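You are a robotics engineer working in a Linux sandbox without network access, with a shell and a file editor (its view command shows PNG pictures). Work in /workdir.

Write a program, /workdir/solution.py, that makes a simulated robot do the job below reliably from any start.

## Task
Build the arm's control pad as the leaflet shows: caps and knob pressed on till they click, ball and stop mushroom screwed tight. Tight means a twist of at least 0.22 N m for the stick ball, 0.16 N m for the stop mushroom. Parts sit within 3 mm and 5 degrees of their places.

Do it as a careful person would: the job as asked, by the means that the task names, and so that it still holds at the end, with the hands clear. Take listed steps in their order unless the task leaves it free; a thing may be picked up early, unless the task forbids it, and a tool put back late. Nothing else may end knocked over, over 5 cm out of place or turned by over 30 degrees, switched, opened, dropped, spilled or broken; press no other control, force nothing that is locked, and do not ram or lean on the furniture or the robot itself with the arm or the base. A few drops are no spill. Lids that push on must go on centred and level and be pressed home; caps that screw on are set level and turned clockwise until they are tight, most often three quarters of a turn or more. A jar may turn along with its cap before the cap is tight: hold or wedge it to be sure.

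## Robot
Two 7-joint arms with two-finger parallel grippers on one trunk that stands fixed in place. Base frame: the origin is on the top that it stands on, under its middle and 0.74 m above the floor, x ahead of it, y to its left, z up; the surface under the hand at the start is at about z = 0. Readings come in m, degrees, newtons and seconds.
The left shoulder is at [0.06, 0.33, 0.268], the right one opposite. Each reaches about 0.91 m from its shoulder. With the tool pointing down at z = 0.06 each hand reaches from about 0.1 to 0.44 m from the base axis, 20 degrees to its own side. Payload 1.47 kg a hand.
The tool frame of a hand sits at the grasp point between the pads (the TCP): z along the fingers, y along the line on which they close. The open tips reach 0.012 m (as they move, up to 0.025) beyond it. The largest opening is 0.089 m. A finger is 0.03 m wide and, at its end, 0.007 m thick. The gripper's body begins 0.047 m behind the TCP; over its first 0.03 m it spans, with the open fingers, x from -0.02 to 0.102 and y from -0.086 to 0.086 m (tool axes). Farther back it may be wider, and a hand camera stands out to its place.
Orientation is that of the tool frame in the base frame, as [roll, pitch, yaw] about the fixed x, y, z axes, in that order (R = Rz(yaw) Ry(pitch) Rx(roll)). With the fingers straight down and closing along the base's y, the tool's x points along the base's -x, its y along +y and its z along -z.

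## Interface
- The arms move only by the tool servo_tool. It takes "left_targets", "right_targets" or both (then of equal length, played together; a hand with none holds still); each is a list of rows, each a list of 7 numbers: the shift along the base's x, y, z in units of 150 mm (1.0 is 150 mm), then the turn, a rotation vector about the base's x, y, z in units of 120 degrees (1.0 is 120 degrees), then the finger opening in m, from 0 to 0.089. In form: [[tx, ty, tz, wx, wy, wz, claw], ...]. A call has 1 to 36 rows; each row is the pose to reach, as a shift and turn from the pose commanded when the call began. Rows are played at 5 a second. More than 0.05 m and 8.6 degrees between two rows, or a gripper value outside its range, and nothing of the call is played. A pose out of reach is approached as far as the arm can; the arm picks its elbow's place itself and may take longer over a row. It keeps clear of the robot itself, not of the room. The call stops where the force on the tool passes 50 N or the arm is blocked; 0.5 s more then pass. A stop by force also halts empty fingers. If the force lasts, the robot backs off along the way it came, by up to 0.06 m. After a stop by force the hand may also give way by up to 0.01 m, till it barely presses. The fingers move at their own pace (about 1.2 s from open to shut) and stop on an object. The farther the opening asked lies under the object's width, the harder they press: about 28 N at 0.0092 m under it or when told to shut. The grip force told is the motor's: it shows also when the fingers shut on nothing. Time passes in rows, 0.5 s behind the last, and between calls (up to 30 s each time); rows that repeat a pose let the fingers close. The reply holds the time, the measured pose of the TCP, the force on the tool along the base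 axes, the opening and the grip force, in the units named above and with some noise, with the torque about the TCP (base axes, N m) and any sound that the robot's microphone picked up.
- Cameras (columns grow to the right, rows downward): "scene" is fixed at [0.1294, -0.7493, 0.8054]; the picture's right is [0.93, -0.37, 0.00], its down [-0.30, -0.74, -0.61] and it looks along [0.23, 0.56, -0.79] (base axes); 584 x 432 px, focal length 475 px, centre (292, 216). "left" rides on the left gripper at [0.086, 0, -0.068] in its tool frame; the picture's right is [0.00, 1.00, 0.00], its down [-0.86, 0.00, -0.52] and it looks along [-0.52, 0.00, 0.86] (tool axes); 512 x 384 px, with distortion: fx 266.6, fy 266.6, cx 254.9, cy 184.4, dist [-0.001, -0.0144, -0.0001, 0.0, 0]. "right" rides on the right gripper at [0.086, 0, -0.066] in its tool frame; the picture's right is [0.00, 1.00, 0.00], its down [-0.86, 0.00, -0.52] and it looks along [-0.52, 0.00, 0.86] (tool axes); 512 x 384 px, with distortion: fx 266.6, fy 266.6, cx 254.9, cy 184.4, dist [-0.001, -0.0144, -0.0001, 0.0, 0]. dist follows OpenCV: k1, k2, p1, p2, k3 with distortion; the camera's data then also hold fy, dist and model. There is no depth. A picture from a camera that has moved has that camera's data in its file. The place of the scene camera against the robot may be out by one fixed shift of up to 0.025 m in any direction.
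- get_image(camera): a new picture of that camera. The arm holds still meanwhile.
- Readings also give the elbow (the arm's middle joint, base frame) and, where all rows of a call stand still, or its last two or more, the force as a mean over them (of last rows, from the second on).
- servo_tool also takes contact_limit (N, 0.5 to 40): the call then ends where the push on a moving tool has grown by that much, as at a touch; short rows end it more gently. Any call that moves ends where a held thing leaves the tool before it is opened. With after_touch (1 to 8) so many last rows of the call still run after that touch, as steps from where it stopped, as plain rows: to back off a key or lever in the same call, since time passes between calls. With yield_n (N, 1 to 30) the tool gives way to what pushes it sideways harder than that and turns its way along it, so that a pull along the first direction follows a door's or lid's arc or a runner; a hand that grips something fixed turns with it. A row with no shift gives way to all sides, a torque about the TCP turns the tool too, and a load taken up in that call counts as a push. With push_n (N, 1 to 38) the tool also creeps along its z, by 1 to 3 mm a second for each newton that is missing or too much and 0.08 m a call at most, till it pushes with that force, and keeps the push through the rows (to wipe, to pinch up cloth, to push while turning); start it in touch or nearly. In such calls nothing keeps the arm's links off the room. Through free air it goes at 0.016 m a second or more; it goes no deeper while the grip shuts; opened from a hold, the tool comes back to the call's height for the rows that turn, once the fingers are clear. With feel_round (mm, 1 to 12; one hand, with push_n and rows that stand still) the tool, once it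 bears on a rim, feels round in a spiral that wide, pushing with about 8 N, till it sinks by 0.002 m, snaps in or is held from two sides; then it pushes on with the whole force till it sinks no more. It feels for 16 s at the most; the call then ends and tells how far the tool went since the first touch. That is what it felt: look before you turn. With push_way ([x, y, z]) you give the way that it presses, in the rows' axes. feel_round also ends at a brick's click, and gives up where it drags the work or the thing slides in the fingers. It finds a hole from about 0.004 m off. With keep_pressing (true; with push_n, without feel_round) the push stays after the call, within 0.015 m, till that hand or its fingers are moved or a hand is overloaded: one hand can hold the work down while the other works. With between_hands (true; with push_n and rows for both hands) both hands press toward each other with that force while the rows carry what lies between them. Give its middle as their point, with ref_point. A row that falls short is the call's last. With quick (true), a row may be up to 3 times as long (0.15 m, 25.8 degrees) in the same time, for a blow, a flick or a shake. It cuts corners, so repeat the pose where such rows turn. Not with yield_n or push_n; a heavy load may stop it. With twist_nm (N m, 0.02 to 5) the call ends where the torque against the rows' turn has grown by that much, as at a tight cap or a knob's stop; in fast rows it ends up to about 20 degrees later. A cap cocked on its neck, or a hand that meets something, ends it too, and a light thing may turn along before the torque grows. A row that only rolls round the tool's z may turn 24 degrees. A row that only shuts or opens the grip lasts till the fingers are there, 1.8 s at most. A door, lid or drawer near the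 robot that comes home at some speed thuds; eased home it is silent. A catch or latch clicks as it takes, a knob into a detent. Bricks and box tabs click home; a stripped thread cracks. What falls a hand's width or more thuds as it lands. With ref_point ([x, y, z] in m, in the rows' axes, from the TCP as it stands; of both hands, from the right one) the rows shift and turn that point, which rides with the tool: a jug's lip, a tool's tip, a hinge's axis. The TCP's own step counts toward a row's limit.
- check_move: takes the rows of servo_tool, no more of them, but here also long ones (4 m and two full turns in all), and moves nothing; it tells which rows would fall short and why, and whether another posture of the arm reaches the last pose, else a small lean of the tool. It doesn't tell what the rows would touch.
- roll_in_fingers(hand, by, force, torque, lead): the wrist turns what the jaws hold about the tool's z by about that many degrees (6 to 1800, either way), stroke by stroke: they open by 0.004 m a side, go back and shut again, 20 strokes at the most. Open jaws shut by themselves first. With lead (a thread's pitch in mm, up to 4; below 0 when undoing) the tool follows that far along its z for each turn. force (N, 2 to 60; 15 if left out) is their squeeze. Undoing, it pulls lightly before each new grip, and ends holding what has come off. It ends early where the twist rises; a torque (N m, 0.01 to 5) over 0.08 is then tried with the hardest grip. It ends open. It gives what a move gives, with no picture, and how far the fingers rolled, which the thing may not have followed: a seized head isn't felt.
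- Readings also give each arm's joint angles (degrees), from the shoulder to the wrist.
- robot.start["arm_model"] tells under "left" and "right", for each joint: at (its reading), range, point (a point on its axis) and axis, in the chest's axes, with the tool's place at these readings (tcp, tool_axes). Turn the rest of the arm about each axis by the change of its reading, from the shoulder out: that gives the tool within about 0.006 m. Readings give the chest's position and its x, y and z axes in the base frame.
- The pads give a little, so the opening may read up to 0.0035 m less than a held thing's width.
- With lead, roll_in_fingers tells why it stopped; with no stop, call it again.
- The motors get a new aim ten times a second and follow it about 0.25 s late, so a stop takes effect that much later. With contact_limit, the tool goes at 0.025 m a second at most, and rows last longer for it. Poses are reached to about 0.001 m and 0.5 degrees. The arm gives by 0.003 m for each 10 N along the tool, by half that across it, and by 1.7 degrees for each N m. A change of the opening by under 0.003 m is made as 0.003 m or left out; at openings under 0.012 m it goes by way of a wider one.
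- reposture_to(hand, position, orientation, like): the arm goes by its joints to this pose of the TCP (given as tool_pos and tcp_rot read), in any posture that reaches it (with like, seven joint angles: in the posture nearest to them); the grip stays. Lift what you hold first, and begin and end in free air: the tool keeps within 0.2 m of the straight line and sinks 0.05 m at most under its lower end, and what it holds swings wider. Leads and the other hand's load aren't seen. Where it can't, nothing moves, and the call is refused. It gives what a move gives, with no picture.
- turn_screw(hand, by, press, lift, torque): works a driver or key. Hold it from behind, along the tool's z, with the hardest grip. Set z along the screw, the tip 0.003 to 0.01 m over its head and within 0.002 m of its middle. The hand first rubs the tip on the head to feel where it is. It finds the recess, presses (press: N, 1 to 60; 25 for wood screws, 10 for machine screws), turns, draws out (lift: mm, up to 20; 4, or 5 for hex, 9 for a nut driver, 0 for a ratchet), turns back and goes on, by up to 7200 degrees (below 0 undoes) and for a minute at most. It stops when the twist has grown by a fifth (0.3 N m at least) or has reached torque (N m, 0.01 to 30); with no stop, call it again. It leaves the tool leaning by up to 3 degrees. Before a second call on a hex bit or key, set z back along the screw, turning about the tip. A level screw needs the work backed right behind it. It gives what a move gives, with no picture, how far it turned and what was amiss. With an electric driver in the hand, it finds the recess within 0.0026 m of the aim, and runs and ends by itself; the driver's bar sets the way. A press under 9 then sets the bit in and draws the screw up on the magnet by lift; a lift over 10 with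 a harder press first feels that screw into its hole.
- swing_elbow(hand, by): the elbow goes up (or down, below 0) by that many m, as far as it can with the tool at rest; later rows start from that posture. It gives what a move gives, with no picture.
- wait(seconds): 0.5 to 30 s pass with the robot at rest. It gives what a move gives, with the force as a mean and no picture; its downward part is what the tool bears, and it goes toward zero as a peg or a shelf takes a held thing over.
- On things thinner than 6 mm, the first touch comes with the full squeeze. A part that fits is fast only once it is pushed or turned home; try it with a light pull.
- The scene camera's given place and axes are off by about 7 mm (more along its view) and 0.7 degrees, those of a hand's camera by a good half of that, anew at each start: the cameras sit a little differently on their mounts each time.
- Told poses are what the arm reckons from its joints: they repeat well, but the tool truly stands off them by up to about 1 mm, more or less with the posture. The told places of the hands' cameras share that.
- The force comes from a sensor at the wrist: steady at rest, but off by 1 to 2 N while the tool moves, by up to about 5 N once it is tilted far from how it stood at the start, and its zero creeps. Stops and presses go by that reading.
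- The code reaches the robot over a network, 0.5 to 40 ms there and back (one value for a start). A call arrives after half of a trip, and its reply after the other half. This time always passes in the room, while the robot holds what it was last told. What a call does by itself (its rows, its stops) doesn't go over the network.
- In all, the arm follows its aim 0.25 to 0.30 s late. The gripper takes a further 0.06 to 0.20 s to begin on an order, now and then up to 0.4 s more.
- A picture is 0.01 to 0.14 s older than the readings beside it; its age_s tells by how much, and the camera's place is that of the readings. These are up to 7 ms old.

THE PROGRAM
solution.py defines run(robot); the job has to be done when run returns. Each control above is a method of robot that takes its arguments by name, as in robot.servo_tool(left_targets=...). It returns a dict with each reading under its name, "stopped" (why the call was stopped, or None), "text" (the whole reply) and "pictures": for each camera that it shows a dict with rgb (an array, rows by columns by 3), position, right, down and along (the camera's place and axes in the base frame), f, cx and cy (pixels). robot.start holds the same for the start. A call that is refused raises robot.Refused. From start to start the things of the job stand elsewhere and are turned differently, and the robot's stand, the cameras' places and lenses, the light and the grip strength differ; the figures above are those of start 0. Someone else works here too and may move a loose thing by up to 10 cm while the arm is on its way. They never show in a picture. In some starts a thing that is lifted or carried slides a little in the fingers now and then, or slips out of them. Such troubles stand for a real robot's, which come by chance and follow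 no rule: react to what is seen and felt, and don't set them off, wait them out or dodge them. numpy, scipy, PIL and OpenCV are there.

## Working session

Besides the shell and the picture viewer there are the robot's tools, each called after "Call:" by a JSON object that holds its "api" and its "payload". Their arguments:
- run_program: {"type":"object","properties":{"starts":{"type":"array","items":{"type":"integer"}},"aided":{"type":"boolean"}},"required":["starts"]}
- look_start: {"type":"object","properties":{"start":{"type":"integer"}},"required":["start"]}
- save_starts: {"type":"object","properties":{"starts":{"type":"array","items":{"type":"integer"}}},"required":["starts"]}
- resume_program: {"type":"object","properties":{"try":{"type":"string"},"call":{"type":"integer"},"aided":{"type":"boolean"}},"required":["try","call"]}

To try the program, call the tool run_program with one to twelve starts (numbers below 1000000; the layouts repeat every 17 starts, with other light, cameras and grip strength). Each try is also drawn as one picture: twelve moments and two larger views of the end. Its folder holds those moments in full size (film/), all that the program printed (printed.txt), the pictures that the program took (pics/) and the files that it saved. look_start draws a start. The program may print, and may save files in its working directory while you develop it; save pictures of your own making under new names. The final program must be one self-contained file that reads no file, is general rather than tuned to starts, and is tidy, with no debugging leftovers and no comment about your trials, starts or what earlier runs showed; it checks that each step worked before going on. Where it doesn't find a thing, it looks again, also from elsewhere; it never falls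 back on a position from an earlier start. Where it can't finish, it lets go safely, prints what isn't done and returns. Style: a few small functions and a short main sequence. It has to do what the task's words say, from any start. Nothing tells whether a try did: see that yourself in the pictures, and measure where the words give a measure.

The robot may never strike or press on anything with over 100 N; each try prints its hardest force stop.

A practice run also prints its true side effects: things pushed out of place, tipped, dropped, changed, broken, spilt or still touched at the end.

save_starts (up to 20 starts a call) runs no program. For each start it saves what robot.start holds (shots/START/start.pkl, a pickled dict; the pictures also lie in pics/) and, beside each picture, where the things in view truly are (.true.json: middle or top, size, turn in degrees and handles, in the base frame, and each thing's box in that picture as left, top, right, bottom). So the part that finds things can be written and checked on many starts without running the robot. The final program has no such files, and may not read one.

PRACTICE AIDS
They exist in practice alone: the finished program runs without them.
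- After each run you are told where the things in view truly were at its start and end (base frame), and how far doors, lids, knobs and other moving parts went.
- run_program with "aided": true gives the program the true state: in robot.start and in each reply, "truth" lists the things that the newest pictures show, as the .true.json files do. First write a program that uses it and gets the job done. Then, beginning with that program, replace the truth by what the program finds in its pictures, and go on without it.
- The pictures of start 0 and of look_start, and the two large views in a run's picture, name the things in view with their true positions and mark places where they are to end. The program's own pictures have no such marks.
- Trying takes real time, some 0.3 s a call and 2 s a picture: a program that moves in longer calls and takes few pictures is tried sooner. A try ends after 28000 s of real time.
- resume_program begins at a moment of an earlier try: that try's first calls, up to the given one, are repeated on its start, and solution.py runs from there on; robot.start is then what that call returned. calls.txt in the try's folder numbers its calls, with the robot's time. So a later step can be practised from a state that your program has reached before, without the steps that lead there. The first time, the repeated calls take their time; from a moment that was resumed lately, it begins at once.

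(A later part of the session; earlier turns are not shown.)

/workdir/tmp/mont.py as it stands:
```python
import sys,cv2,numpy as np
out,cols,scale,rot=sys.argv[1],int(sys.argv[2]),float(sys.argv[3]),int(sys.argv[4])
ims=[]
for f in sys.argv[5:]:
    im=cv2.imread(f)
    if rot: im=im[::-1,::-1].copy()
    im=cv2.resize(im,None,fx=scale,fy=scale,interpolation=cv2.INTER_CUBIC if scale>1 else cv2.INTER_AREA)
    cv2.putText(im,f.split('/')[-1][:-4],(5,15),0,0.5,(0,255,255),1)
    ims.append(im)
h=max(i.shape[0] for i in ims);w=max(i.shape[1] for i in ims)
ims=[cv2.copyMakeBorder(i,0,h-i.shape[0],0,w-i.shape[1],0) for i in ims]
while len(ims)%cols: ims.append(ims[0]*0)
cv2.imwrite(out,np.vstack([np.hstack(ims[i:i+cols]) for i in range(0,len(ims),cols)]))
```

View /workdir/tmp/lay.png

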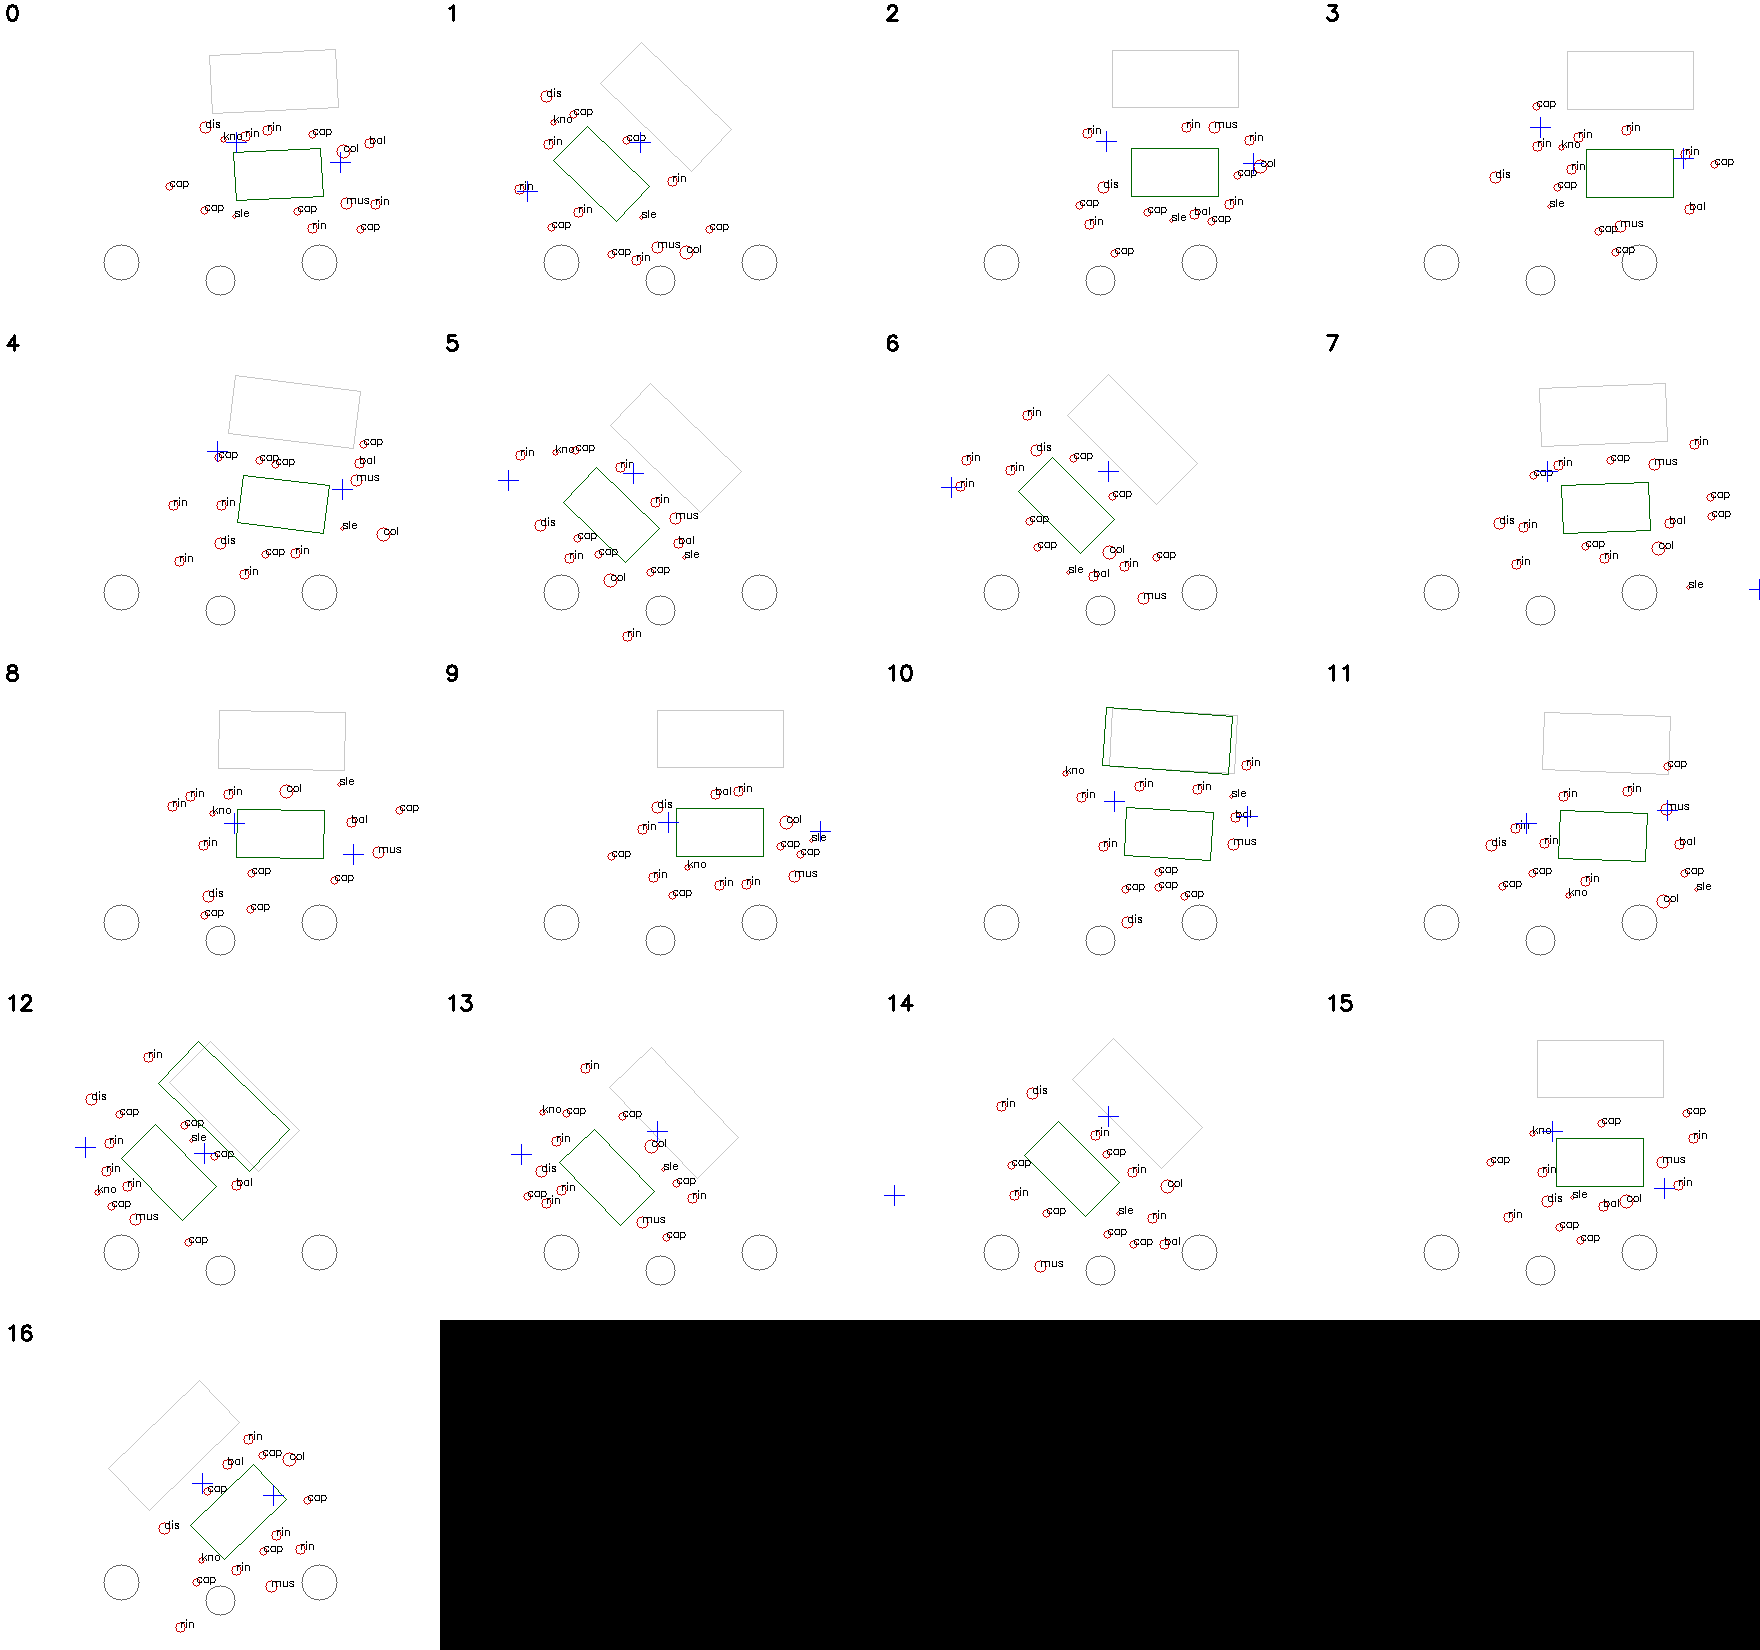

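```bash
cd /workdir && cat > lib1.py <<'EOF'
import numpy as np, cv2, pickle, json
from scipy.spatial.transform import Rotation as Rot
np.set_printoptions(suppress=True,precision=4,linewidth=170)
BASE={'left':np.array([0.06,0.33]),'right':np.array([0.06,-0.33])}
def down(head=0,tilt=0):
    return Rot.from_euler('z',head,degrees=True).as_matrix()@Rot.from_euler('y',-tilt,degrees=True).as_matrix()@np.diag([-1.,1,-1])
class Arm:
    def __init__(s,robot,h):
        s.r=robot; s.h=h; s.last=robot.start; s.gap=min(0.089,robot.start[h+'_finger_gap']); s.p,s.R=s.told()
    def told(s): return np.array(s.last[s.h+'_tool_pos']),Rot.from_euler('xyz',s.last[s.h+'_tcp_rot'],degrees=True).as_matrix()
    def row(s,p,R): return list((np.array(p)-s.p)/.15)+list(Rot.from_matrix(R@s.R.T).as_rotvec(degrees=True)/120)+[s.gap]
    def play(s,P,**kw):
        for i in range(0,len(P),18):
            Q=P[i:i+18]
            s.last=s.r.servo_tool(**{s.h+'_targets':[s.row(*q) for q in Q]},**kw)
            s.p,s.R=np.array(Q[-1][0],float),Q[-1][1]
            p,R=s.told()
            if s.last['stopped'] or 'push_n' in kw or np.linalg.norm(p-s.p)>0.003: s.p=p
            if Rot.from_matrix(R@s.R.T).magnitude()>0.03: s.R=R
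            if s.last['stopped']: break
        return s.last
    def go(s,p,R=None,gap=None,step=0.045,n=1,**kw):
        if R is None: R=s.R
        if gap is not None: s.gap=gap
        rv=Rot.from_matrix(R@s.R.T).as_rotvec(); d=np.array(p)-s.p
        n=int(max(n,np.ceil(np.linalg.norm(d)/step),np.ceil(np.degrees(np.linalg.norm(rv))/8)))
        return s.play([(s.p+d*k/n,Rot.from_rotvec(rv*k/n).as_matrix()@s.R) for k in range(1,n+1)],**kw)
    def by(s,d,**kw): return s.go(s.p+d,**kw)
    def grip(s,gap,n=2): return s.go(s.p,gap=gap,n=n)
    def polar(s,p,head):
        d=np.array(p[:2])-BASE[s.h]; az=np.degrees(np.arctan2(d[1],d[0]))
        return np.array([np.hypot(*d),az,p[2],(head-az)%360])
    def head(s): return np.degrees(np.arctan2(-s.R[1,0],-s.R[0,0]))
    def pgo(s,p,head,gap=None):
        if gap is not None: s.gap=gap
        q0=s.polar(s.p,s.head()); q=s.polar(p,head); d=q-q0
        n=int(np.ceil(max(abs(d[1]+d[3])/8,np.linalg.norm([d[0],d[2],np.radians(d[1])*max(q[0],q0[0])])/0.045,1)))
        P=[]
        for k in range(1,n+1):
            r,az,z,rel=q0+d*k/n; a=np.radians(az)
            P.append((np.r_[BASE[s.h]+r*np.array([np.cos(a),np.sin(a)]),z],down(az+rel)))
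        return s.play(P)
    def show(s,tag=''):
        l=s.last;h=s.h
        print(tag,l['time_s'],'p',l[h+'_tool_pos'],l[h+'_tcp_rot'],'F',l[h+'_wrist_force'],'T',l[h+'_ft_torque'],'gap',l[h+'_finger_gap'],l[h+'_finger_force'],'|',l['stopped'])
        for x in l['text'].split('\n'):
            if not x.startswith(('left_','right_','time_s','chest','left joints','right joints')) and x.strip(): print('    >',x[:400])
    def snap(s,S,tag):
        r=s.r.get_image(camera=s.h); p=dict(r['pictures'][s.h]); p.update(tag=tag,hand=s.h,tcp=s.told(),truth=r.get('truth'),gap=s.last[s.h+'_finger_gap']); S.append(p)
        return p
def tip(gap): return np.interp(gap,[0,.015,.022,.03,.034,.04,.048,.056,.07,.089],[24.5,25.4,25.4,25.2,24.9,24.5,23.5,22.2,18.9,12.3])/1000
CON=np.array([0.354212,0.192889,np.radians(-134.199)])
def L(u,v,z):
    c,s=np.cos(CON[2]),np.sin(CON[2]); return np.array([CON[0]+c*u-s*v,CON[1]+s*u+c*v,z])
EOF
cat > e.py <<'EOF'
def run(robot):
    a=Arm(robot,'left'); b=Arm(robot,'right'); S=[]
    b.by([0,0,0.15]); b.pgo([0.185,-0.113,0.5],0); b.show('park')
    H=-134.2
    P=np.array([0.302,0.469,0.14])
    a.pgo(P,H,0.056); a.grip(0.056); a.show('hover'); p=a.snap(S,'hover')
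    print([ (t['name'],t['centre']) for t in p['truth']])
    a.go([P[0],P[1],0.05]); a.go([P[0],P[1],0.002+tip(0.034)],step=0.01); a.show('down')
    a.grip(0.02); a.show('grip'); a.snap(S,'grip')
    a.go(P); a.grip(a.gap); a.show('up'); a.snap(S,'up')
    a.pgo(L(0,-0.037,0.14),H); a.grip(a.gap); a.show('over'); a.snap(S,'over')
    a.go(L(0,-0.037,0.085)); a.grip(a.gap); a.show('over2'); a.snap(S,'over2')
    a.go(L(0,-0.037,0.058),contact_limit=5); a.show('touch'); a.snap(S,'touch')
    a.grip(0.042); a.show('open')
    a.go(L(0,-0.037,0.14)); a.grip(a.gap); a.show('up'); p=a.snap(S,'after')
    print([ (t['name'],t['centre']) for t in p['truth']])
    a.grip(a.gap)
    pickle.dump(S,open('S.pkl','wb'))
EOF
cat lib1.py e.py > solution.py
```

```text
(no output)
```

Call:
{"api": "run_program", "payload": {"starts": [1], "aided": true}}

```text
start 1: the program ran to its end; ended at 27 s after 25 calls; force stops 0; side effects: none; picture: runs/011_start1/film.png
truly, at the start (base frame, m): pad console middle [0.354, 0.194, 0.04], turned -134.0 degrees; button ring middle [0.065, 0.078, 0.006], turned -56.0 degrees; button ring middle [0.226, 0.271, 0.006], turned 91.0 degrees; button ring middle [0.452, 0.372, 0.006], turned -90.0 degrees; button ring middle [0.328, -0.042, 0.006], turned -128.0 degrees; button ring middle [0.302, 0.469, 0.006], turned 120.0 degrees; dust disc middle [0.613, 0.378, 0.006], turned 26.0 degrees; stick sleeve middle [0.21, 0.063, 0.011], turned -121.0 degrees; stop collar middle [0.093, -0.087, 0.006], turned -41.0 degrees; button cap middle [0.553, 0.289, 0.01], turned -25.0 degrees; button cap middle [0.17, -0.165, 0.01], turned -75.0 degrees; button cap middle [0.466, 0.112, 0.01], turned -177.0 degrees; button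 cap middle [0.084, 0.162, 0.01], turned -148.0 degrees; button cap middle [0.176, 0.362, 0.01], turned -98.0 degrees; stop mushroom middle [0.11, 0.01, 0.014], turned -62.0 degrees; speed knob middle [0.524, 0.354, 0.01], turned -45.0 degrees
truly, at the end (base frame, m): pad console middle [0.354, 0.194, 0.04], turned -134.0 degrees; button ring middle [0.065, 0.078, 0.006], turned -56.0 degrees; button ring middle [0.226, 0.271, 0.006], turned 91.0 degrees; button ring middle [0.452, 0.372, 0.006], turned -90.0 degrees; button ring middle [0.328, -0.042, 0.006], turned -128.0 degrees; button ring middle [0.374, 0.504, 0.006], turned 118.0 degrees; dust disc middle [0.613, 0.378, 0.006], turned 26.0 degrees; stick sleeve middle [0.21, 0.063, 0.011], turned -121.0 degrees; stop collar middle [0.093, -0.087, 0.006], turned -41.0 degrees; button cap middle [0.553, 0.289, 0.01], turned -25.0 degrees; button cap middle [0.17, -0.165, 0.01], turned -75.0 degrees; button cap middle [0.466, 0.112, 0.01], turned -177.0 degrees; button cap middle [0.084, 0.162, 0.01], turned -148.0 degrees; button cap middle [0.176, 0.362, 0.01], turned -98.0 degrees; stick ball middle [0.036, 0.237, 0.016], turned 15.0 degrees; stop mushroom middle [0.11, 0.01, 0.014], turned -62.0 degrees
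54, 0.194, 0.04]), ('button ring', [0.065, 0.078, 0.006]), ('button ring', [0.226, 0.271, 0.006]), ('button ring', [0.452, 0.372, 0.006]), ('button ring', [0.328, -0.042, 0.006]), ('button ring', [0.302, 0.469, 0.006]), ('dust disc', [0.613, 0.378, 0.006]), ('stick sleeve', [0.21, 0.063, 0.011]), ('stop collar', [0.093, -0.087, 0.006]), ('button cap', [0.553, 0.289, 0.01]), ('button cap', [0.17, -0.165, 0.01]), ('button cap', [0.466, 0.112, 0.01]), ('button cap', [0.084, 0.162, 0.01]), ('button cap', [0.176, 0.362, 0.01]), ('stick ball', [0.036, 0.237, 0.016]), ('stop mushroom', [0.11, 0.01, 0.014])]
down 12.3 p [0.3016, 0.469, 0.0266] [180.0, 0.2, 46.1] F [0.0, 0.0, 0.1] T [0.0, -0.01, 0.0] gap 0.0559 0.1 | None
grip 13.8 p [0.3016, 0.4691, 0.0267] [180.0, 0.1, 46.1] F [-0.1, 0.0, 0.2] T [0.01, -0.01, 0.0] gap 0.0199 0.1 | None
up 16.0 p [0.302, 0.4689, 0.1394] [-180.0, 0.2, 46.1] F [0.0, 0.0, -0.1] T [0.01, 0.0, 0.0] gap 0.0199 0.0 | None
over 18.9 p [0.3274, 0.2184, 0.1397] [-180.0, 0.2, 46.1] F [0.0, -0.1, -0.1] T [0.01, 0.0, 0.0] gap 0.0199 0.0 | None
over2 20.8 p [0.328, 0.2182, 0.0848] [-180.0, 0.2, 46.1] F [-0.2, 0.1, 0.0] T [-0.02, -0.03, -0.01] gap 0.0199 0.0 | None
touch 22.5 p [0.3283, 0.2181, 0.0672] [-179.9, 0.2, 46.1] F [-0.3, 0.3, 0.8] T [0.01, -0.02, 0.0] gap 0.0199 0.0 | stopped in row 1 (left hand): the force on the tool changed by as much as was asked; the commanded pose now lies on the row's line, as far along as the tool got
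    > stopped in row 1 (left hand): the force on the tool changed by as much as was asked; the commanded pose now lies on the row's line, as far along as the tool got
open 23.9 p [0.3279, 0.2183, 0.0671] [-180.0, 0.2, 46.1] F [0.0, 0.2, 0.0] T [-0.03, 0.01, 0.01] gap 0.042 0.0 | None
up 25.8 p [0.327, 0.2189, 0.1398] [-180.0, 0.2, 46.1] F [-0.1, 0.2, -0.1] T [-0.02, 0.0, 0.0] gap 0.042 0.2 | None
[('pad console', [0.354, 0.194, 0.04]), ('button ring', [0.065, 0.078, 0.006]), ('button ring', [0.226, 0.271, 0.006]), ('button ring', [0.452, 0.372, 0.006]), ('button ring', [0.328, -0.042, 0.006]), ('button ring', [0.374, 0.504, 0.006]), ('dust disc', [0.613, 0.378, 0.006]), ('stick sleeve', [0.21, 0.063, 0.011]), ('stop collar', [0.093, -0.087, 0.006]), ('button cap', [0.553, 0.289, 0.01]), ('button cap', [0.17, -0.165, 0.01]), ('button cap', [0.466, 0.112, 0.01]), ('button cap', [0.084, 0.162, 0.01]), ('button cap', [0.176, 0.362, 0.01]), ('stick ball', [0.036, 0.237, 0.016]), ('stop mushroom', [0.11, 0.01, 0.014])]
```

```bash
cd /workdir && cat runs/011_start1/calls.txt | cut -c1-120 | tail -5; cat > e.py <<'EOF'
def tr(p,n): print([ (t['name'],t['centre'],t['tilt'],t['yaw']) for t in p['truth'] if n in t['name']])
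def run(robot):
    a=Arm(robot,'left'); S=[]
    H=-134.2
    P=np.array([0.374,0.504,0.14])
    a.pgo(P,H,0.056); a.grip(0.056); a.show('hover'); p=a.snap(S,'hover')
    a.go([P[0],P[1],0.05]); a.go([P[0],P[1],0.002+tip(0.034)],step=0.01); a.show('down'); a.snap(S,'down')
    a.grip(0.02); a.show('grip'); a.snap(S,'grip')
    a.go(P); a.grip(a.gap); a.show('up'); a.snap(S,'up')
    a.pgo(L(0,-0.037,0.14),H); a.grip(a.gap); a.show('over'); a.snap(S,'over')
    a.go(L(0,-0.037,0.085)); a.grip(a.gap); a.show('over2'); a.snap(S,'over2')
    a.go(L(0,-0.037,0.058),contact_limit=5); a.show('touch'); a.snap(S,'touch')
    a.grip(0.042); a.show('open')
    a.go(L(0,-0.037,0.14)); a.grip(a.gap); a.show('up'); p=a.snap(S,'after'); tr(p,'ring')
    P=np.array([0.553,0.289,0.14])
    a.pgo(P,H,0.056); a.grip(0.056); a.show('hover'); p=a.snap(S,'hover'); tr(p,'cap')
    a.go([P[0],P[1],0.05]); a.go([P[0],P[1],0.009+tip(0.03)],step=0.01); a.show('down'); a.snap(S,'down')
    a.grip(0.015); a.show('grip'); a.snap(S,'grip')
    a.go(P); a.grip(a.gap); a.show('up'); a.snap(S,'up')
    a.pgo(L(0,-0.037,0.14),H); a.grip(a.gap); a.show('over'); a.snap(S,'over')
    a.go(L(0,-0.037,0.095)); a.grip(a.gap); a.show('over2'); a.snap(S,'over2')
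    for f in (3,3,3,3,4,4,4):
        a.go(L(0,-0.037,0.06),contact_limit=f); a.show('touch')
    p=a.snap(S,'touch'); tr(p,'cap')
    a.grip(a.gap)
    pickle.dump(S,open('S.pkl','wb'))
EOF
cat lib1.py e.py > solution.py
```

```text
21 23.9 s servo_tool
22 24.8 s servo_tool
23 25.8 s servo_tool
24 25.8 s get_image
25 26.7 s servo_tool
```

Call:
{"api": "resume_program", "payload": {"try": "runs/011_start1", "call": 25, "aided": true}}

```text
start 1: the program ran to its end; ended at 69 s after 49 calls; force stops 0; side effects: pad green is still touched; picture: runs/012_start1/film.png
truly, at the start (base frame, m): pad console middle [0.354, 0.194, 0.04], turned -134.0 degrees; button ring middle [0.065, 0.078, 0.006], turned -56.0 degrees; button ring middle [0.226, 0.271, 0.006], turned 91.0 degrees; button ring middle [0.452, 0.372, 0.006], turned -90.0 degrees; button ring middle [0.328, -0.042, 0.006], turned -128.0 degrees; button ring middle [0.302, 0.469, 0.006], turned 120.0 degrees; dust disc middle [0.613, 0.378, 0.006], turned 26.0 degrees; stick sleeve middle [0.21, 0.063, 0.011], turned -121.0 degrees; stop collar middle [0.093, -0.087, 0.006], turned -41.0 degrees; button cap middle [0.553, 0.289, 0.01], turned -25.0 degrees; button cap middle [0.17, -0.165, 0.01], turned -75.0 degrees; button cap middle [0.466, 0.112, 0.01], turned -177.0 degrees; button cap middle [0.084, 0.162, 0.01], turned -148.0 degrees; button cap middle [0.176, 0.362, 0.01], turned -98.0 degrees; stop mushroom middle [0.11, 0.01, 0.014], turned -62.0 degrees; speed knob middle [0.524, 0.354, 0.01], turned -45.0 degrees
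truly, at the end (base frame, m): pad console middle [0.354, 0.194, 0.04], turned -134.0 degrees; button ring middle [0.065, 0.078, 0.006], turned -56.0 degrees; button ring middle [0.226, 0.271, 0.006], turned 91.0 degrees; button ring middle [0.452, 0.372, 0.006], turned -90.0 degrees; button ring middle [0.328, -0.042, 0.006], turned -128.0 degrees; button ring middle [0.328, 0.219, 0.042], turned 119.0 degrees; dust disc middle [0.613, 0.378, 0.006], turned 26.0 degrees; stick sleeve middle [0.21, 0.063, 0.011], turned -121.0 degrees; stop collar middle [0.093, -0.087, 0.006], turned -41.0 degrees; button cap middle [0.328, 0.219, 0.055], turned -26.0 degrees; button cap middle [0.17, -0.165, 0.01], turned -75.0 degrees; button cap middle [0.466, 0.112, 0.01], turned -177.0 degrees; button cap middle [0.084, 0.162, 0.01], turned -148.0 degrees; button cap middle [0.176, 0.362, 0.01], turned -98.0 degrees; stick ball middle [0.036, 0.237, 0.016], turned 15.0 degrees; stop mushroom middle [0.11, 0.01, 0.014], turned -62.0 degrees
 the tool got
touch 64.8 p [0.3278, 0.2191, 0.0796] [-180.0, -0.1, 45.6] F [-0.2, 1.4, -2.2] T [0.0, 0.0, 0.03] gap 0.0293 27.9 | stopped in row 1 (left hand): the force on the tool changed by as much as was asked; the commanded pose now lies on the row's line, as far along as the tool got
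    > heard: snap
    > stopped in row 1 (left hand): the force on the tool changed by as much as was asked; the commanded pose now lies on the row's line, as far along as the tool got
touch 65.7 p [0.3278, 0.2191, 0.0796] [179.9, -0.1, 45.6] F [-0.7, 0.8, 0.0] T [-0.01, 0.0, 0.01] gap 0.0293 27.7 | stopped in row 1 (left hand): the force on the tool changed by as much as was asked; the commanded pose now lies on the row's line, as far along as the tool got
    > stopped in row 1 (left hand): the force on the tool changed by as much as was asked; the commanded pose now lies on the row's line, as far along as the tool got
touch 66.5 p [0.3278, 0.2192, 0.0796] [179.9, -0.1, 45.6] F [-1.0, 1.0, 0.9] T [-0.01, 0.01, 0.02] gap 0.0293 27.7 | stopped in row 1 (left hand): the force on the tool changed by as much as was asked; the commanded pose now lies on the row's line, as far along as the tool got
    > stopped in row 1 (left hand): the force on the tool changed by as much as was asked; the commanded pose now lies on the row's line, as far along as the tool got
touch 67.4 p [0.3278, 0.2192, 0.0796] [179.9, -0.1, 45.6] F [-0.6, 1.2, 0.6] T [-0.1, -0.04, 0.03] gap 0.0293 27.3 | stopped in row 1 (left hand): the force on the tool changed by as much as was asked; the commanded pose now lies on the row's line, as far along as the tool got
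    > stopped in row 1 (left hand): the force on the tool changed by as much as was asked; the commanded pose now lies on the row's line, as far along as the tool got
touch 68.3 p [0.3278, 0.2192, 0.0795] [179.8, -0.1, 45.6] F [-0.8, 0.9, 0.8] T [-0.08, -0.02, 0.04] gap 0.0293 27.9 | stopped in row 1 (left hand): the force on the tool changed by as much as was asked; the commanded pose now lies on the row's line, as far along as the tool got
    > stopped in row 1 (left hand): the force on the tool changed by as much as was asked; the commanded pose now lies on the row's line, as far along as the tool got
[('button cap', [0.328, 0.219, 0.055], 0, -26.0), ('button cap', [0.17, -0.165, 0.01], 0, -75.0), ('button cap', [0.466, 0.112, 0.01], 0, -177.0), ('button cap', [0.084, 0.162, 0.01], 0, -148.0), ('button cap', [0.176, 0.362, 0.01], 0, -98.0)]
```

```bash
cd /workdir && cut -c1-175 runs/012_start1/printed.txt | grep -v "> stopped"; python3 tmp/mont.py tmp/a.png 4 0.8 0 runs/012_start1/pics/0[2-9]*_left.png
```

```text
hover 30.0 p [0.3736, 0.5042, 0.14] [-179.8, -0.2, 45.6] F [0.2, 0.0, 0.0] T [0.0, 0.03, 0.0] gap 0.0559 0.1 | None
down 32.3 p [0.3742, 0.504, 0.027] [-179.8, -0.2, 45.6] F [-0.2, 0.1, -0.1] T [-0.01, -0.03, 0.0] gap 0.0559 0.1 | None
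grip 33.9 p [0.3741, 0.504, 0.027] [-179.8, -0.2, 45.5] F [0.0, 0.3, 0.0] T [-0.03, 0.0, 0.0] gap 0.0331 27.4 | None
up 36.0 p [0.3743, 0.504, 0.1402] [179.9, -0.1, 45.6] F [0.1, 0.1, -0.1] T [-0.02, 0.0, -0.01] gap 0.0331 28.3 | None
over 39.2 p [0.3274, 0.2193, 0.14] [179.9, -0.1, 45.6] F [0.0, 0.2, -0.1] T [-0.02, 0.0, 0.0] gap 0.0331 27.5 | None
over2 41.1 p [0.3276, 0.219, 0.0858] [179.9, -0.1, 45.6] F [0.1, 0.2, -0.1] T [-0.02, 0.02, 0.0] gap 0.0331 27.7 | None
touch 43.0 p [0.3277, 0.219, 0.0628] [-180.0, -0.1, 45.6] F [-0.2, 0.5, 0.7] T [-0.04, 0.02, 0.0] gap 0.0331 28.0 | stopped in row 1 (left hand): the force on the tool changed
open 44.4 p [0.3279, 0.219, 0.0628] [179.9, -0.1, 45.6] F [0.0, 0.3, 0.1] T [-0.04, 0.0, 0.0] gap 0.042 0.0 | None
up 46.2 p [0.3281, 0.2188, 0.1402] [179.9, -0.1, 45.6] F [0.0, 0.3, -0.1] T [-0.04, 0.0, -0.01] gap 0.042 0.0 | None
[('button ring', [0.065, 0.078, 0.006], 0, -56.0), ('button ring', [0.226, 0.271, 0.006], 0, 91.0), ('button ring', [0.452, 0.372, 0.006], 0, -90.0), ('button ring', [0.328, -
hover 50.5 p [0.5528, 0.2891, 0.1404] [179.9, -0.1, 45.6] F [0.2, 0.2, 0.0] T [-0.02, 0.02, -0.01] gap 0.0559 0.0 | None
[('button cap', [0.553, 0.289, 0.01], 0, -25.0), ('button cap', [0.17, -0.165, 0.01], 0, -75.0), ('button cap', [0.466, 0.112, 0.01], 0, -177.0), ('button cap', [0.084, 0.162,
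down 52.6 p [0.5531, 0.289, 0.0342] [179.9, -0.2, 45.6] F [-0.1, 0.2, 0.0] T [-0.03, 0.0, 0.01] gap 0.0559 0.0 | None
grip 54.4 p [0.5529, 0.2887, 0.0339] [179.9, -0.2, 45.5] F [0.0, 0.2, 0.0] T [-0.04, 0.01, 0.0] gap 0.0293 28.3 | None
up 56.6 p [0.5528, 0.2888, 0.1401] [179.9, -0.2, 45.6] F [0.1, 0.2, -0.1] T [-0.03, 0.01, 0.0] gap 0.0293 27.6 | None
over 59.5 p [0.3281, 0.2183, 0.1395] [179.9, -0.1, 45.5] F [0.2, 0.2, -0.2] T [-0.03, 0.02, 0.0] gap 0.0293 27.5 | None
over2 61.4 p [0.3277, 0.2184, 0.0955] [179.9, -0.2, 45.5] F [0.1, 0.2, -0.2] T [-0.04, 0.01, 0.0] gap 0.0293 28.1 | None
touch 62.8 p [0.3277, 0.2187, 0.0841] [-180.0, -0.2, 45.6] F [0.0, 0.7, 0.7] T [-0.02, 0.01, -0.01] gap 0.0293 28.3 | stopped in row 1 (left hand): the force on the tool chang
touch 63.7 p [0.3276, 0.2188, 0.0838] [-180.0, -0.2, 45.6] F [0.0, 0.6, -0.1] T [-0.01, 0.01, 0.0] gap 0.0293 28.0 | stopped in row 1 (left hand): the force on the tool change
touch 64.8 p [0.3278, 0.2191, 0.0796] [-180.0, -0.1, 45.6] F [-0.2, 1.4, -2.2] T [0.0, 0.0, 0.03] gap 0.0293 27.9 | stopped in row 1 (left hand): the force on the tool changed
    > heard: snap
touch 65.7 p [0.3278, 0.2191, 0.0796] [179.9, -0.1, 45.6] F [-0.7, 0.8, 0.0] T [-0.01, 0.0, 0.01] gap 0.0293 27.7 | stopped in row 1 (left hand): the force on the tool changed
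touch 66.5 p [0.3278, 0.2192, 0.0796] [179.9, -0.1, 45.6] F [-1.0, 1.0, 0.9] T [-0.01, 0.01, 0.02] gap 0.0293 27.7 | stopped in row 1 (left hand): the force on the tool change
touch 67.4 p [0.3278, 0.2192, 0.0796] [179.9, -0.1, 45.6] F [-0.6, 1.2, 0.6] T [-0.1, -0.04, 0.03] gap 0.0293 27.3 | stopped in row 1 (left hand): the force on the tool change
touch 68.3 p [0.3278, 0.2192, 0.0795] [179.8, -0.1, 45.6] F [-0.8, 0.9, 0.8] T [-0.08, -0.02, 0.04] gap 0.0293 27.9 | stopped in row 1 (left hand): the force on the tool chang
[('button cap', [0.328, 0.219, 0.055], 0, -26.0), ('button cap', [0.17, -0.165, 0.01], 0, -75.0), ('button cap', [0.466, 0.112, 0.01], 0, -177.0), ('button cap', [0.084, 0.162
```

View /workdir/tmp/a.png

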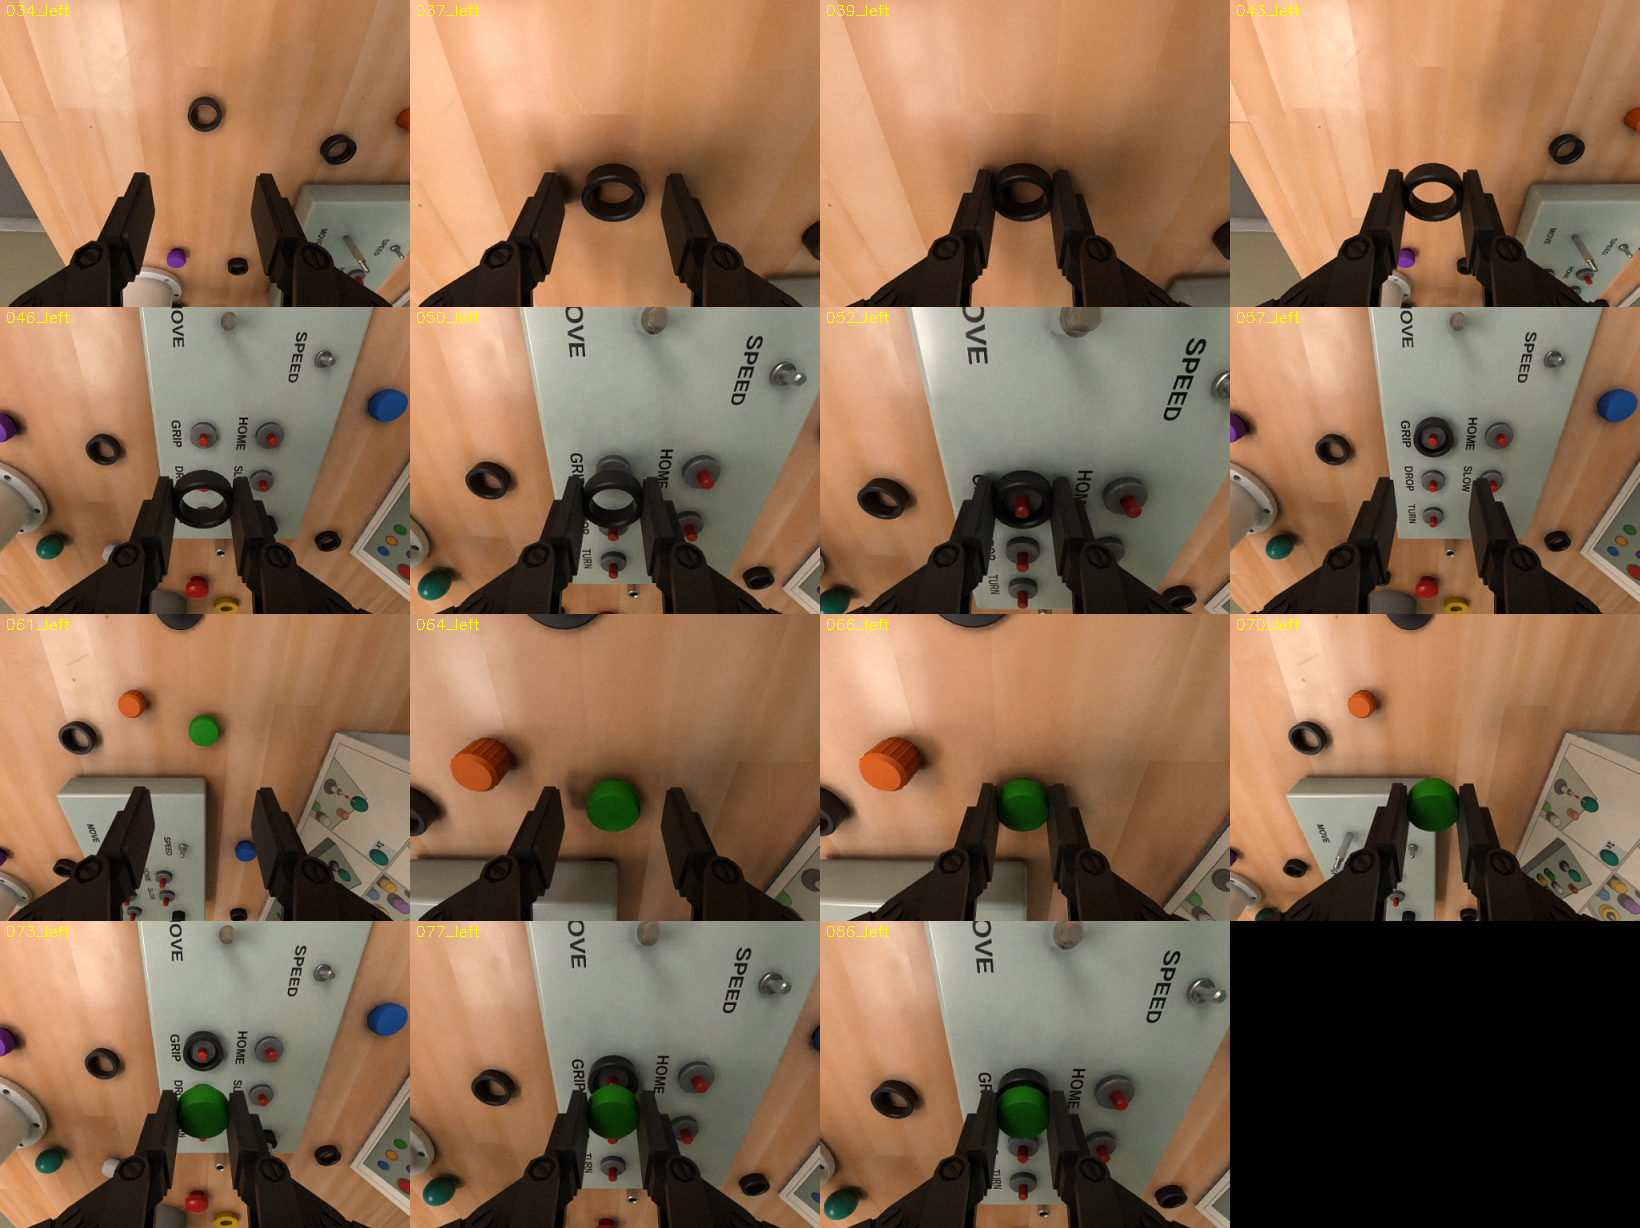

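```bash
cd /workdir && tail -1 runs/012_start1/calls.txt; sed -i "s/'left joints','right joints'))/'left joints','right joints','stopped in'))/; s/,'|',l\['stopped'\])/,'|',(l['stopped'] or '')[:90])/" lib1.py; cat >> lib1.py <<'EOF'
def tr(p,n): print([ (t['name'],t['centre'],t['tilt'],t['yaw']) for t in p['truth'] if n in t['name']])
def fetch(a,S,name,xy,H,w,ztip):
    P=np.r_[xy,0.14]
    a.pgo(P,H,w+0.022); a.grip(a.gap); p=a.snap(S,'hover '+name); tr(p,name)
    a.go([P[0],P[1],0.055]); a.go([P[0],P[1],ztip+tip(w)],step=0.01); a.snap(S,'down '+name)
    a.grip(max(0,w-0.015)); a.show('grip '+name)
    a.go(P); a.grip(a.gap); a.snap(S,'up '+name)
    return ztip+tip(w)
EOF
cat > e.py <<'EOF'
def run(robot):
    a=Arm(robot,'left'); S=[]
    H=-134.2
    a.grip(0.04); a.by([0,0,0.07])
    h=fetch(a,S,'knob',[0.524,0.354],H,0.022,0.005)
    T=L(-0.062,0.051,0); up=np.array([0,0,1.])
    a.pgo(T+up*0.14,H); a.go(T+up*(h+0.056)); a.grip(a.gap); a.snap(S,'over')
    a.go(T+up*(h+0.036),contact_limit=2); a.show('touch')
    for k in range(10):
        a.by(-up*0.001,n=3); a.show('step')
        if a.last['left_wrist_force'][2]>25: break
    p=a.snap(S,'knob'); tr(p,'knob')
    a.grip(0.034); a.go(T+up*0.14);  p=a.snap(S,'knob'); tr(p,'knob')
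    h=fetch(a,S,'disc',[0.613,0.378],H,0.022,0.003)
    T=L(-0.086,-0.023,0)
    a.pgo(T+up*0.14,H); a.go(T+up*(h+0.085)); a.grip(a.gap); a.snap(S,'over')
    a.go(T+up*(h+0.033),contact_limit=4); a.show('touch')
    p=a.snap(S,'disc'); tr(p,'disc')
    a.grip(a.gap)
    pickle.dump(S,open('S.pkl','wb'))
EOF
cat lib1.py e.py > solution.py
```

```text
74 69.3 s servo_tool
```

Call:
{"api": "resume_program", "payload": {"try": "runs/012_start1", "call": 87, "aided": true}}

```text
refused: call: 1 to 74 in that try
```

Call:
{"api": "resume_program", "payload": {"try": "runs/012_start1", "call": 74, "aided": true}}

```text
start 1: the program ran to its end; ended at 117 s after 48 calls; force stops 0; side effects: pad dust is still touched; picture: runs/013_start1/film.png
truly, at the start (base frame, m): pad console middle [0.354, 0.194, 0.04], turned -134.0 degrees; button ring middle [0.065, 0.078, 0.006], turned -56.0 degrees; button ring middle [0.226, 0.271, 0.006], turned 91.0 degrees; button ring middle [0.452, 0.372, 0.006], turned -90.0 degrees; button ring middle [0.328, -0.042, 0.006], turned -128.0 degrees; button ring middle [0.302, 0.469, 0.006], turned 120.0 degrees; dust disc middle [0.613, 0.378, 0.006], turned 26.0 degrees; stick sleeve middle [0.21, 0.063, 0.011], turned -121.0 degrees; stop collar middle [0.093, -0.087, 0.006], turned -41.0 degrees; button cap middle [0.553, 0.289, 0.01], turned -25.0 degrees; button cap middle [0.17, -0.165, 0.01], turned -75.0 degrees; button cap middle [0.466, 0.112, 0.01], turned -177.0 degrees; button cap middle [0.084, 0.162, 0.01], turned -148.0 degrees; button cap middle [0.176, 0.362, 0.01], turned -98.0 degrees; stop mushroom middle [0.11, 0.01, 0.014], turned -62.0 degrees; speed knob middle [0.524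, 0.354, 0.01], turned -45.0 degrees
truly, at the end (base frame, m): pad console middle [0.354, 0.194, 0.04], turned -134.0 degrees; button ring middle [0.065, 0.078, 0.006], turned -56.0 degrees; button ring middle [0.226, 0.271, 0.006], turned 91.0 degrees; button ring middle [0.452, 0.372, 0.006], turned -90.0 degrees; button ring middle [0.328, -0.042, 0.006], turned -128.0 degrees; button ring middle [0.328, 0.219, 0.042], turned 119.0 degrees; dust disc middle [0.398, 0.271, 0.075], turned 23.0 degrees; stick sleeve middle [0.21, 0.063, 0.011], turned -121.0 degrees; stop collar middle [0.093, -0.087, 0.006], turned -41.0 degrees; button cap middle [0.328, 0.219, 0.055], turned -26.0 degrees; button cap middle [0.17, -0.165, 0.01], turned -75.0 degrees; button cap middle [0.466, 0.112, 0.01], turned -177.0 degrees; button cap middle [0.084, 0.162, 0.01], turned -148.0 degrees; button cap middle [0.176, 0.362, 0.01], turned -98.0 degrees; stick ball middle [0.036, 0.237, 0.016], turned 15.0 degrees; stop mushroom middle [0.11, 0.01, 0.014], turned -62.0 degrees
[]
grip knob 80.2 p [0.5239, 0.3533, 0.0302] [-179.7, -0.1, 45.5] F [0.0, 0.0, -0.1] T [-0.02, -0.01, -0.01] gap 0.0221 28.2 | 
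touch 87.0 p [0.4346, 0.2011, 0.0803] [-179.7, -0.1, 45.5] F [0.1, 0.1, -0.1] T [-0.02, 0.01, 0.0] gap 0.0221 27.9 | stopped in row 1 (left hand): the force on the tool changed by as much as was asked; the c
step 88.2 p [0.4346, 0.201, 0.0804] [-179.7, -0.2, 45.5] F [-0.8, 0.5, 2.5] T [-0.01, 0.05, 0.0] gap 0.0221 28.3 | 
step 89.3 p [0.434, 0.2015, 0.0795] [-179.7, -0.2, 45.5] F [-0.7, 1.0, 4.6] T [0.03, 0.05, 0.0] gap 0.0221 27.9 | 
step 90.5 p [0.434, 0.2015, 0.0795] [-179.6, -0.2, 45.5] F [-1.8, 0.7, 5.5] T [0.04, 0.06, 0.0] gap 0.0221 28.2 | 
step 91.6 p [0.4341, 0.2016, 0.0794] [-179.6, -0.2, 45.5] F [-2.8, 1.1, 7.8] T [0.05, 0.11, 0.01] gap 0.0221 27.5 | 
step 92.8 p [0.4341, 0.2016, 0.0794] [-179.6, -0.2, 45.5] F [-4.0, 1.5, 10.3] T [0.06, 0.15, 0.01] gap 0.0221 28.0 | 
step 93.9 p [0.4342, 0.2016, 0.0793] [-179.5, -0.3, 45.6] F [-4.4, 3.3, 12.4] T [0.12, 0.15, 0.01] gap 0.0221 28.1 | 
step 95.1 p [0.4343, 0.2016, 0.0791] [-179.5, -0.3, 45.6] F [-5.3, 3.5, 14.5] T [0.15, 0.18, 0.01] gap 0.0221 28.3 | 
step 96.2 p [0.4343, 0.2017, 0.079] [-179.5, -0.3, 45.6] F [-5.5, 3.8, 15.0] T [0.15, 0.19, 0.02] gap 0.0221 27.8 | 
step 97.4 p [0.4345, 0.2017, 0.0783] [-179.4, -0.3, 45.6] F [-6.1, 3.8, 16.3] T [0.15, 0.23, 0.02] gap 0.0221 27.7 | 
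step 98.5 p [0.434, 0.2016, 0.071] [-179.5, -0.1, 45.5] F [-1.3, 3.2, 4.5] T [0.0, 0.08, 0.0] gap 0.0221 27.6 | 
[]
[]
[('dust disc', [0.613, 0.378, 0.006], 0, 26.0)]
grip disc 108.4 p [0.6131, 0.3772, 0.0285] [-179.7, -0.1, 45.5] F [0.2, 0.1, 0.5] T [-0.04, 0.02, -0.01] gap 0.0204 27.9 | 
touch 115.9 p [0.3976, 0.2699, 0.0969] [-179.7, -0.1, 45.5] F [-0.6, 0.2, 0.3] T [0.01, 0.03, 0.0] gap 0.0204 28.0 | stopped in row 1 (left hand): the force on the tool changed by as much as was asked; the c
[('dust disc', [0.398, 0.271, 0.075], 0, 23.0)]
```

```bash
cd /workdir && python3 tmp/mont.py tmp/a.png 4 0.8 0 runs/013_start1/pics/0[2-9]*_left.png runs/013_start1/pics/1*_left.png; ls runs/013_start1/pics
```

```text
094_left.json
094_left.png
098_left.json
098_left.png
102_left.json
102_left.png
107_left.json
107_left.png
121_left.json
121_left.png
125_left.json
125_left.png
128_left.json
128_left.png
132_left.json
132_left.png
136_left.json
136_left.png
141_left.json
141_left.png
143_left.json
143_left.png
```

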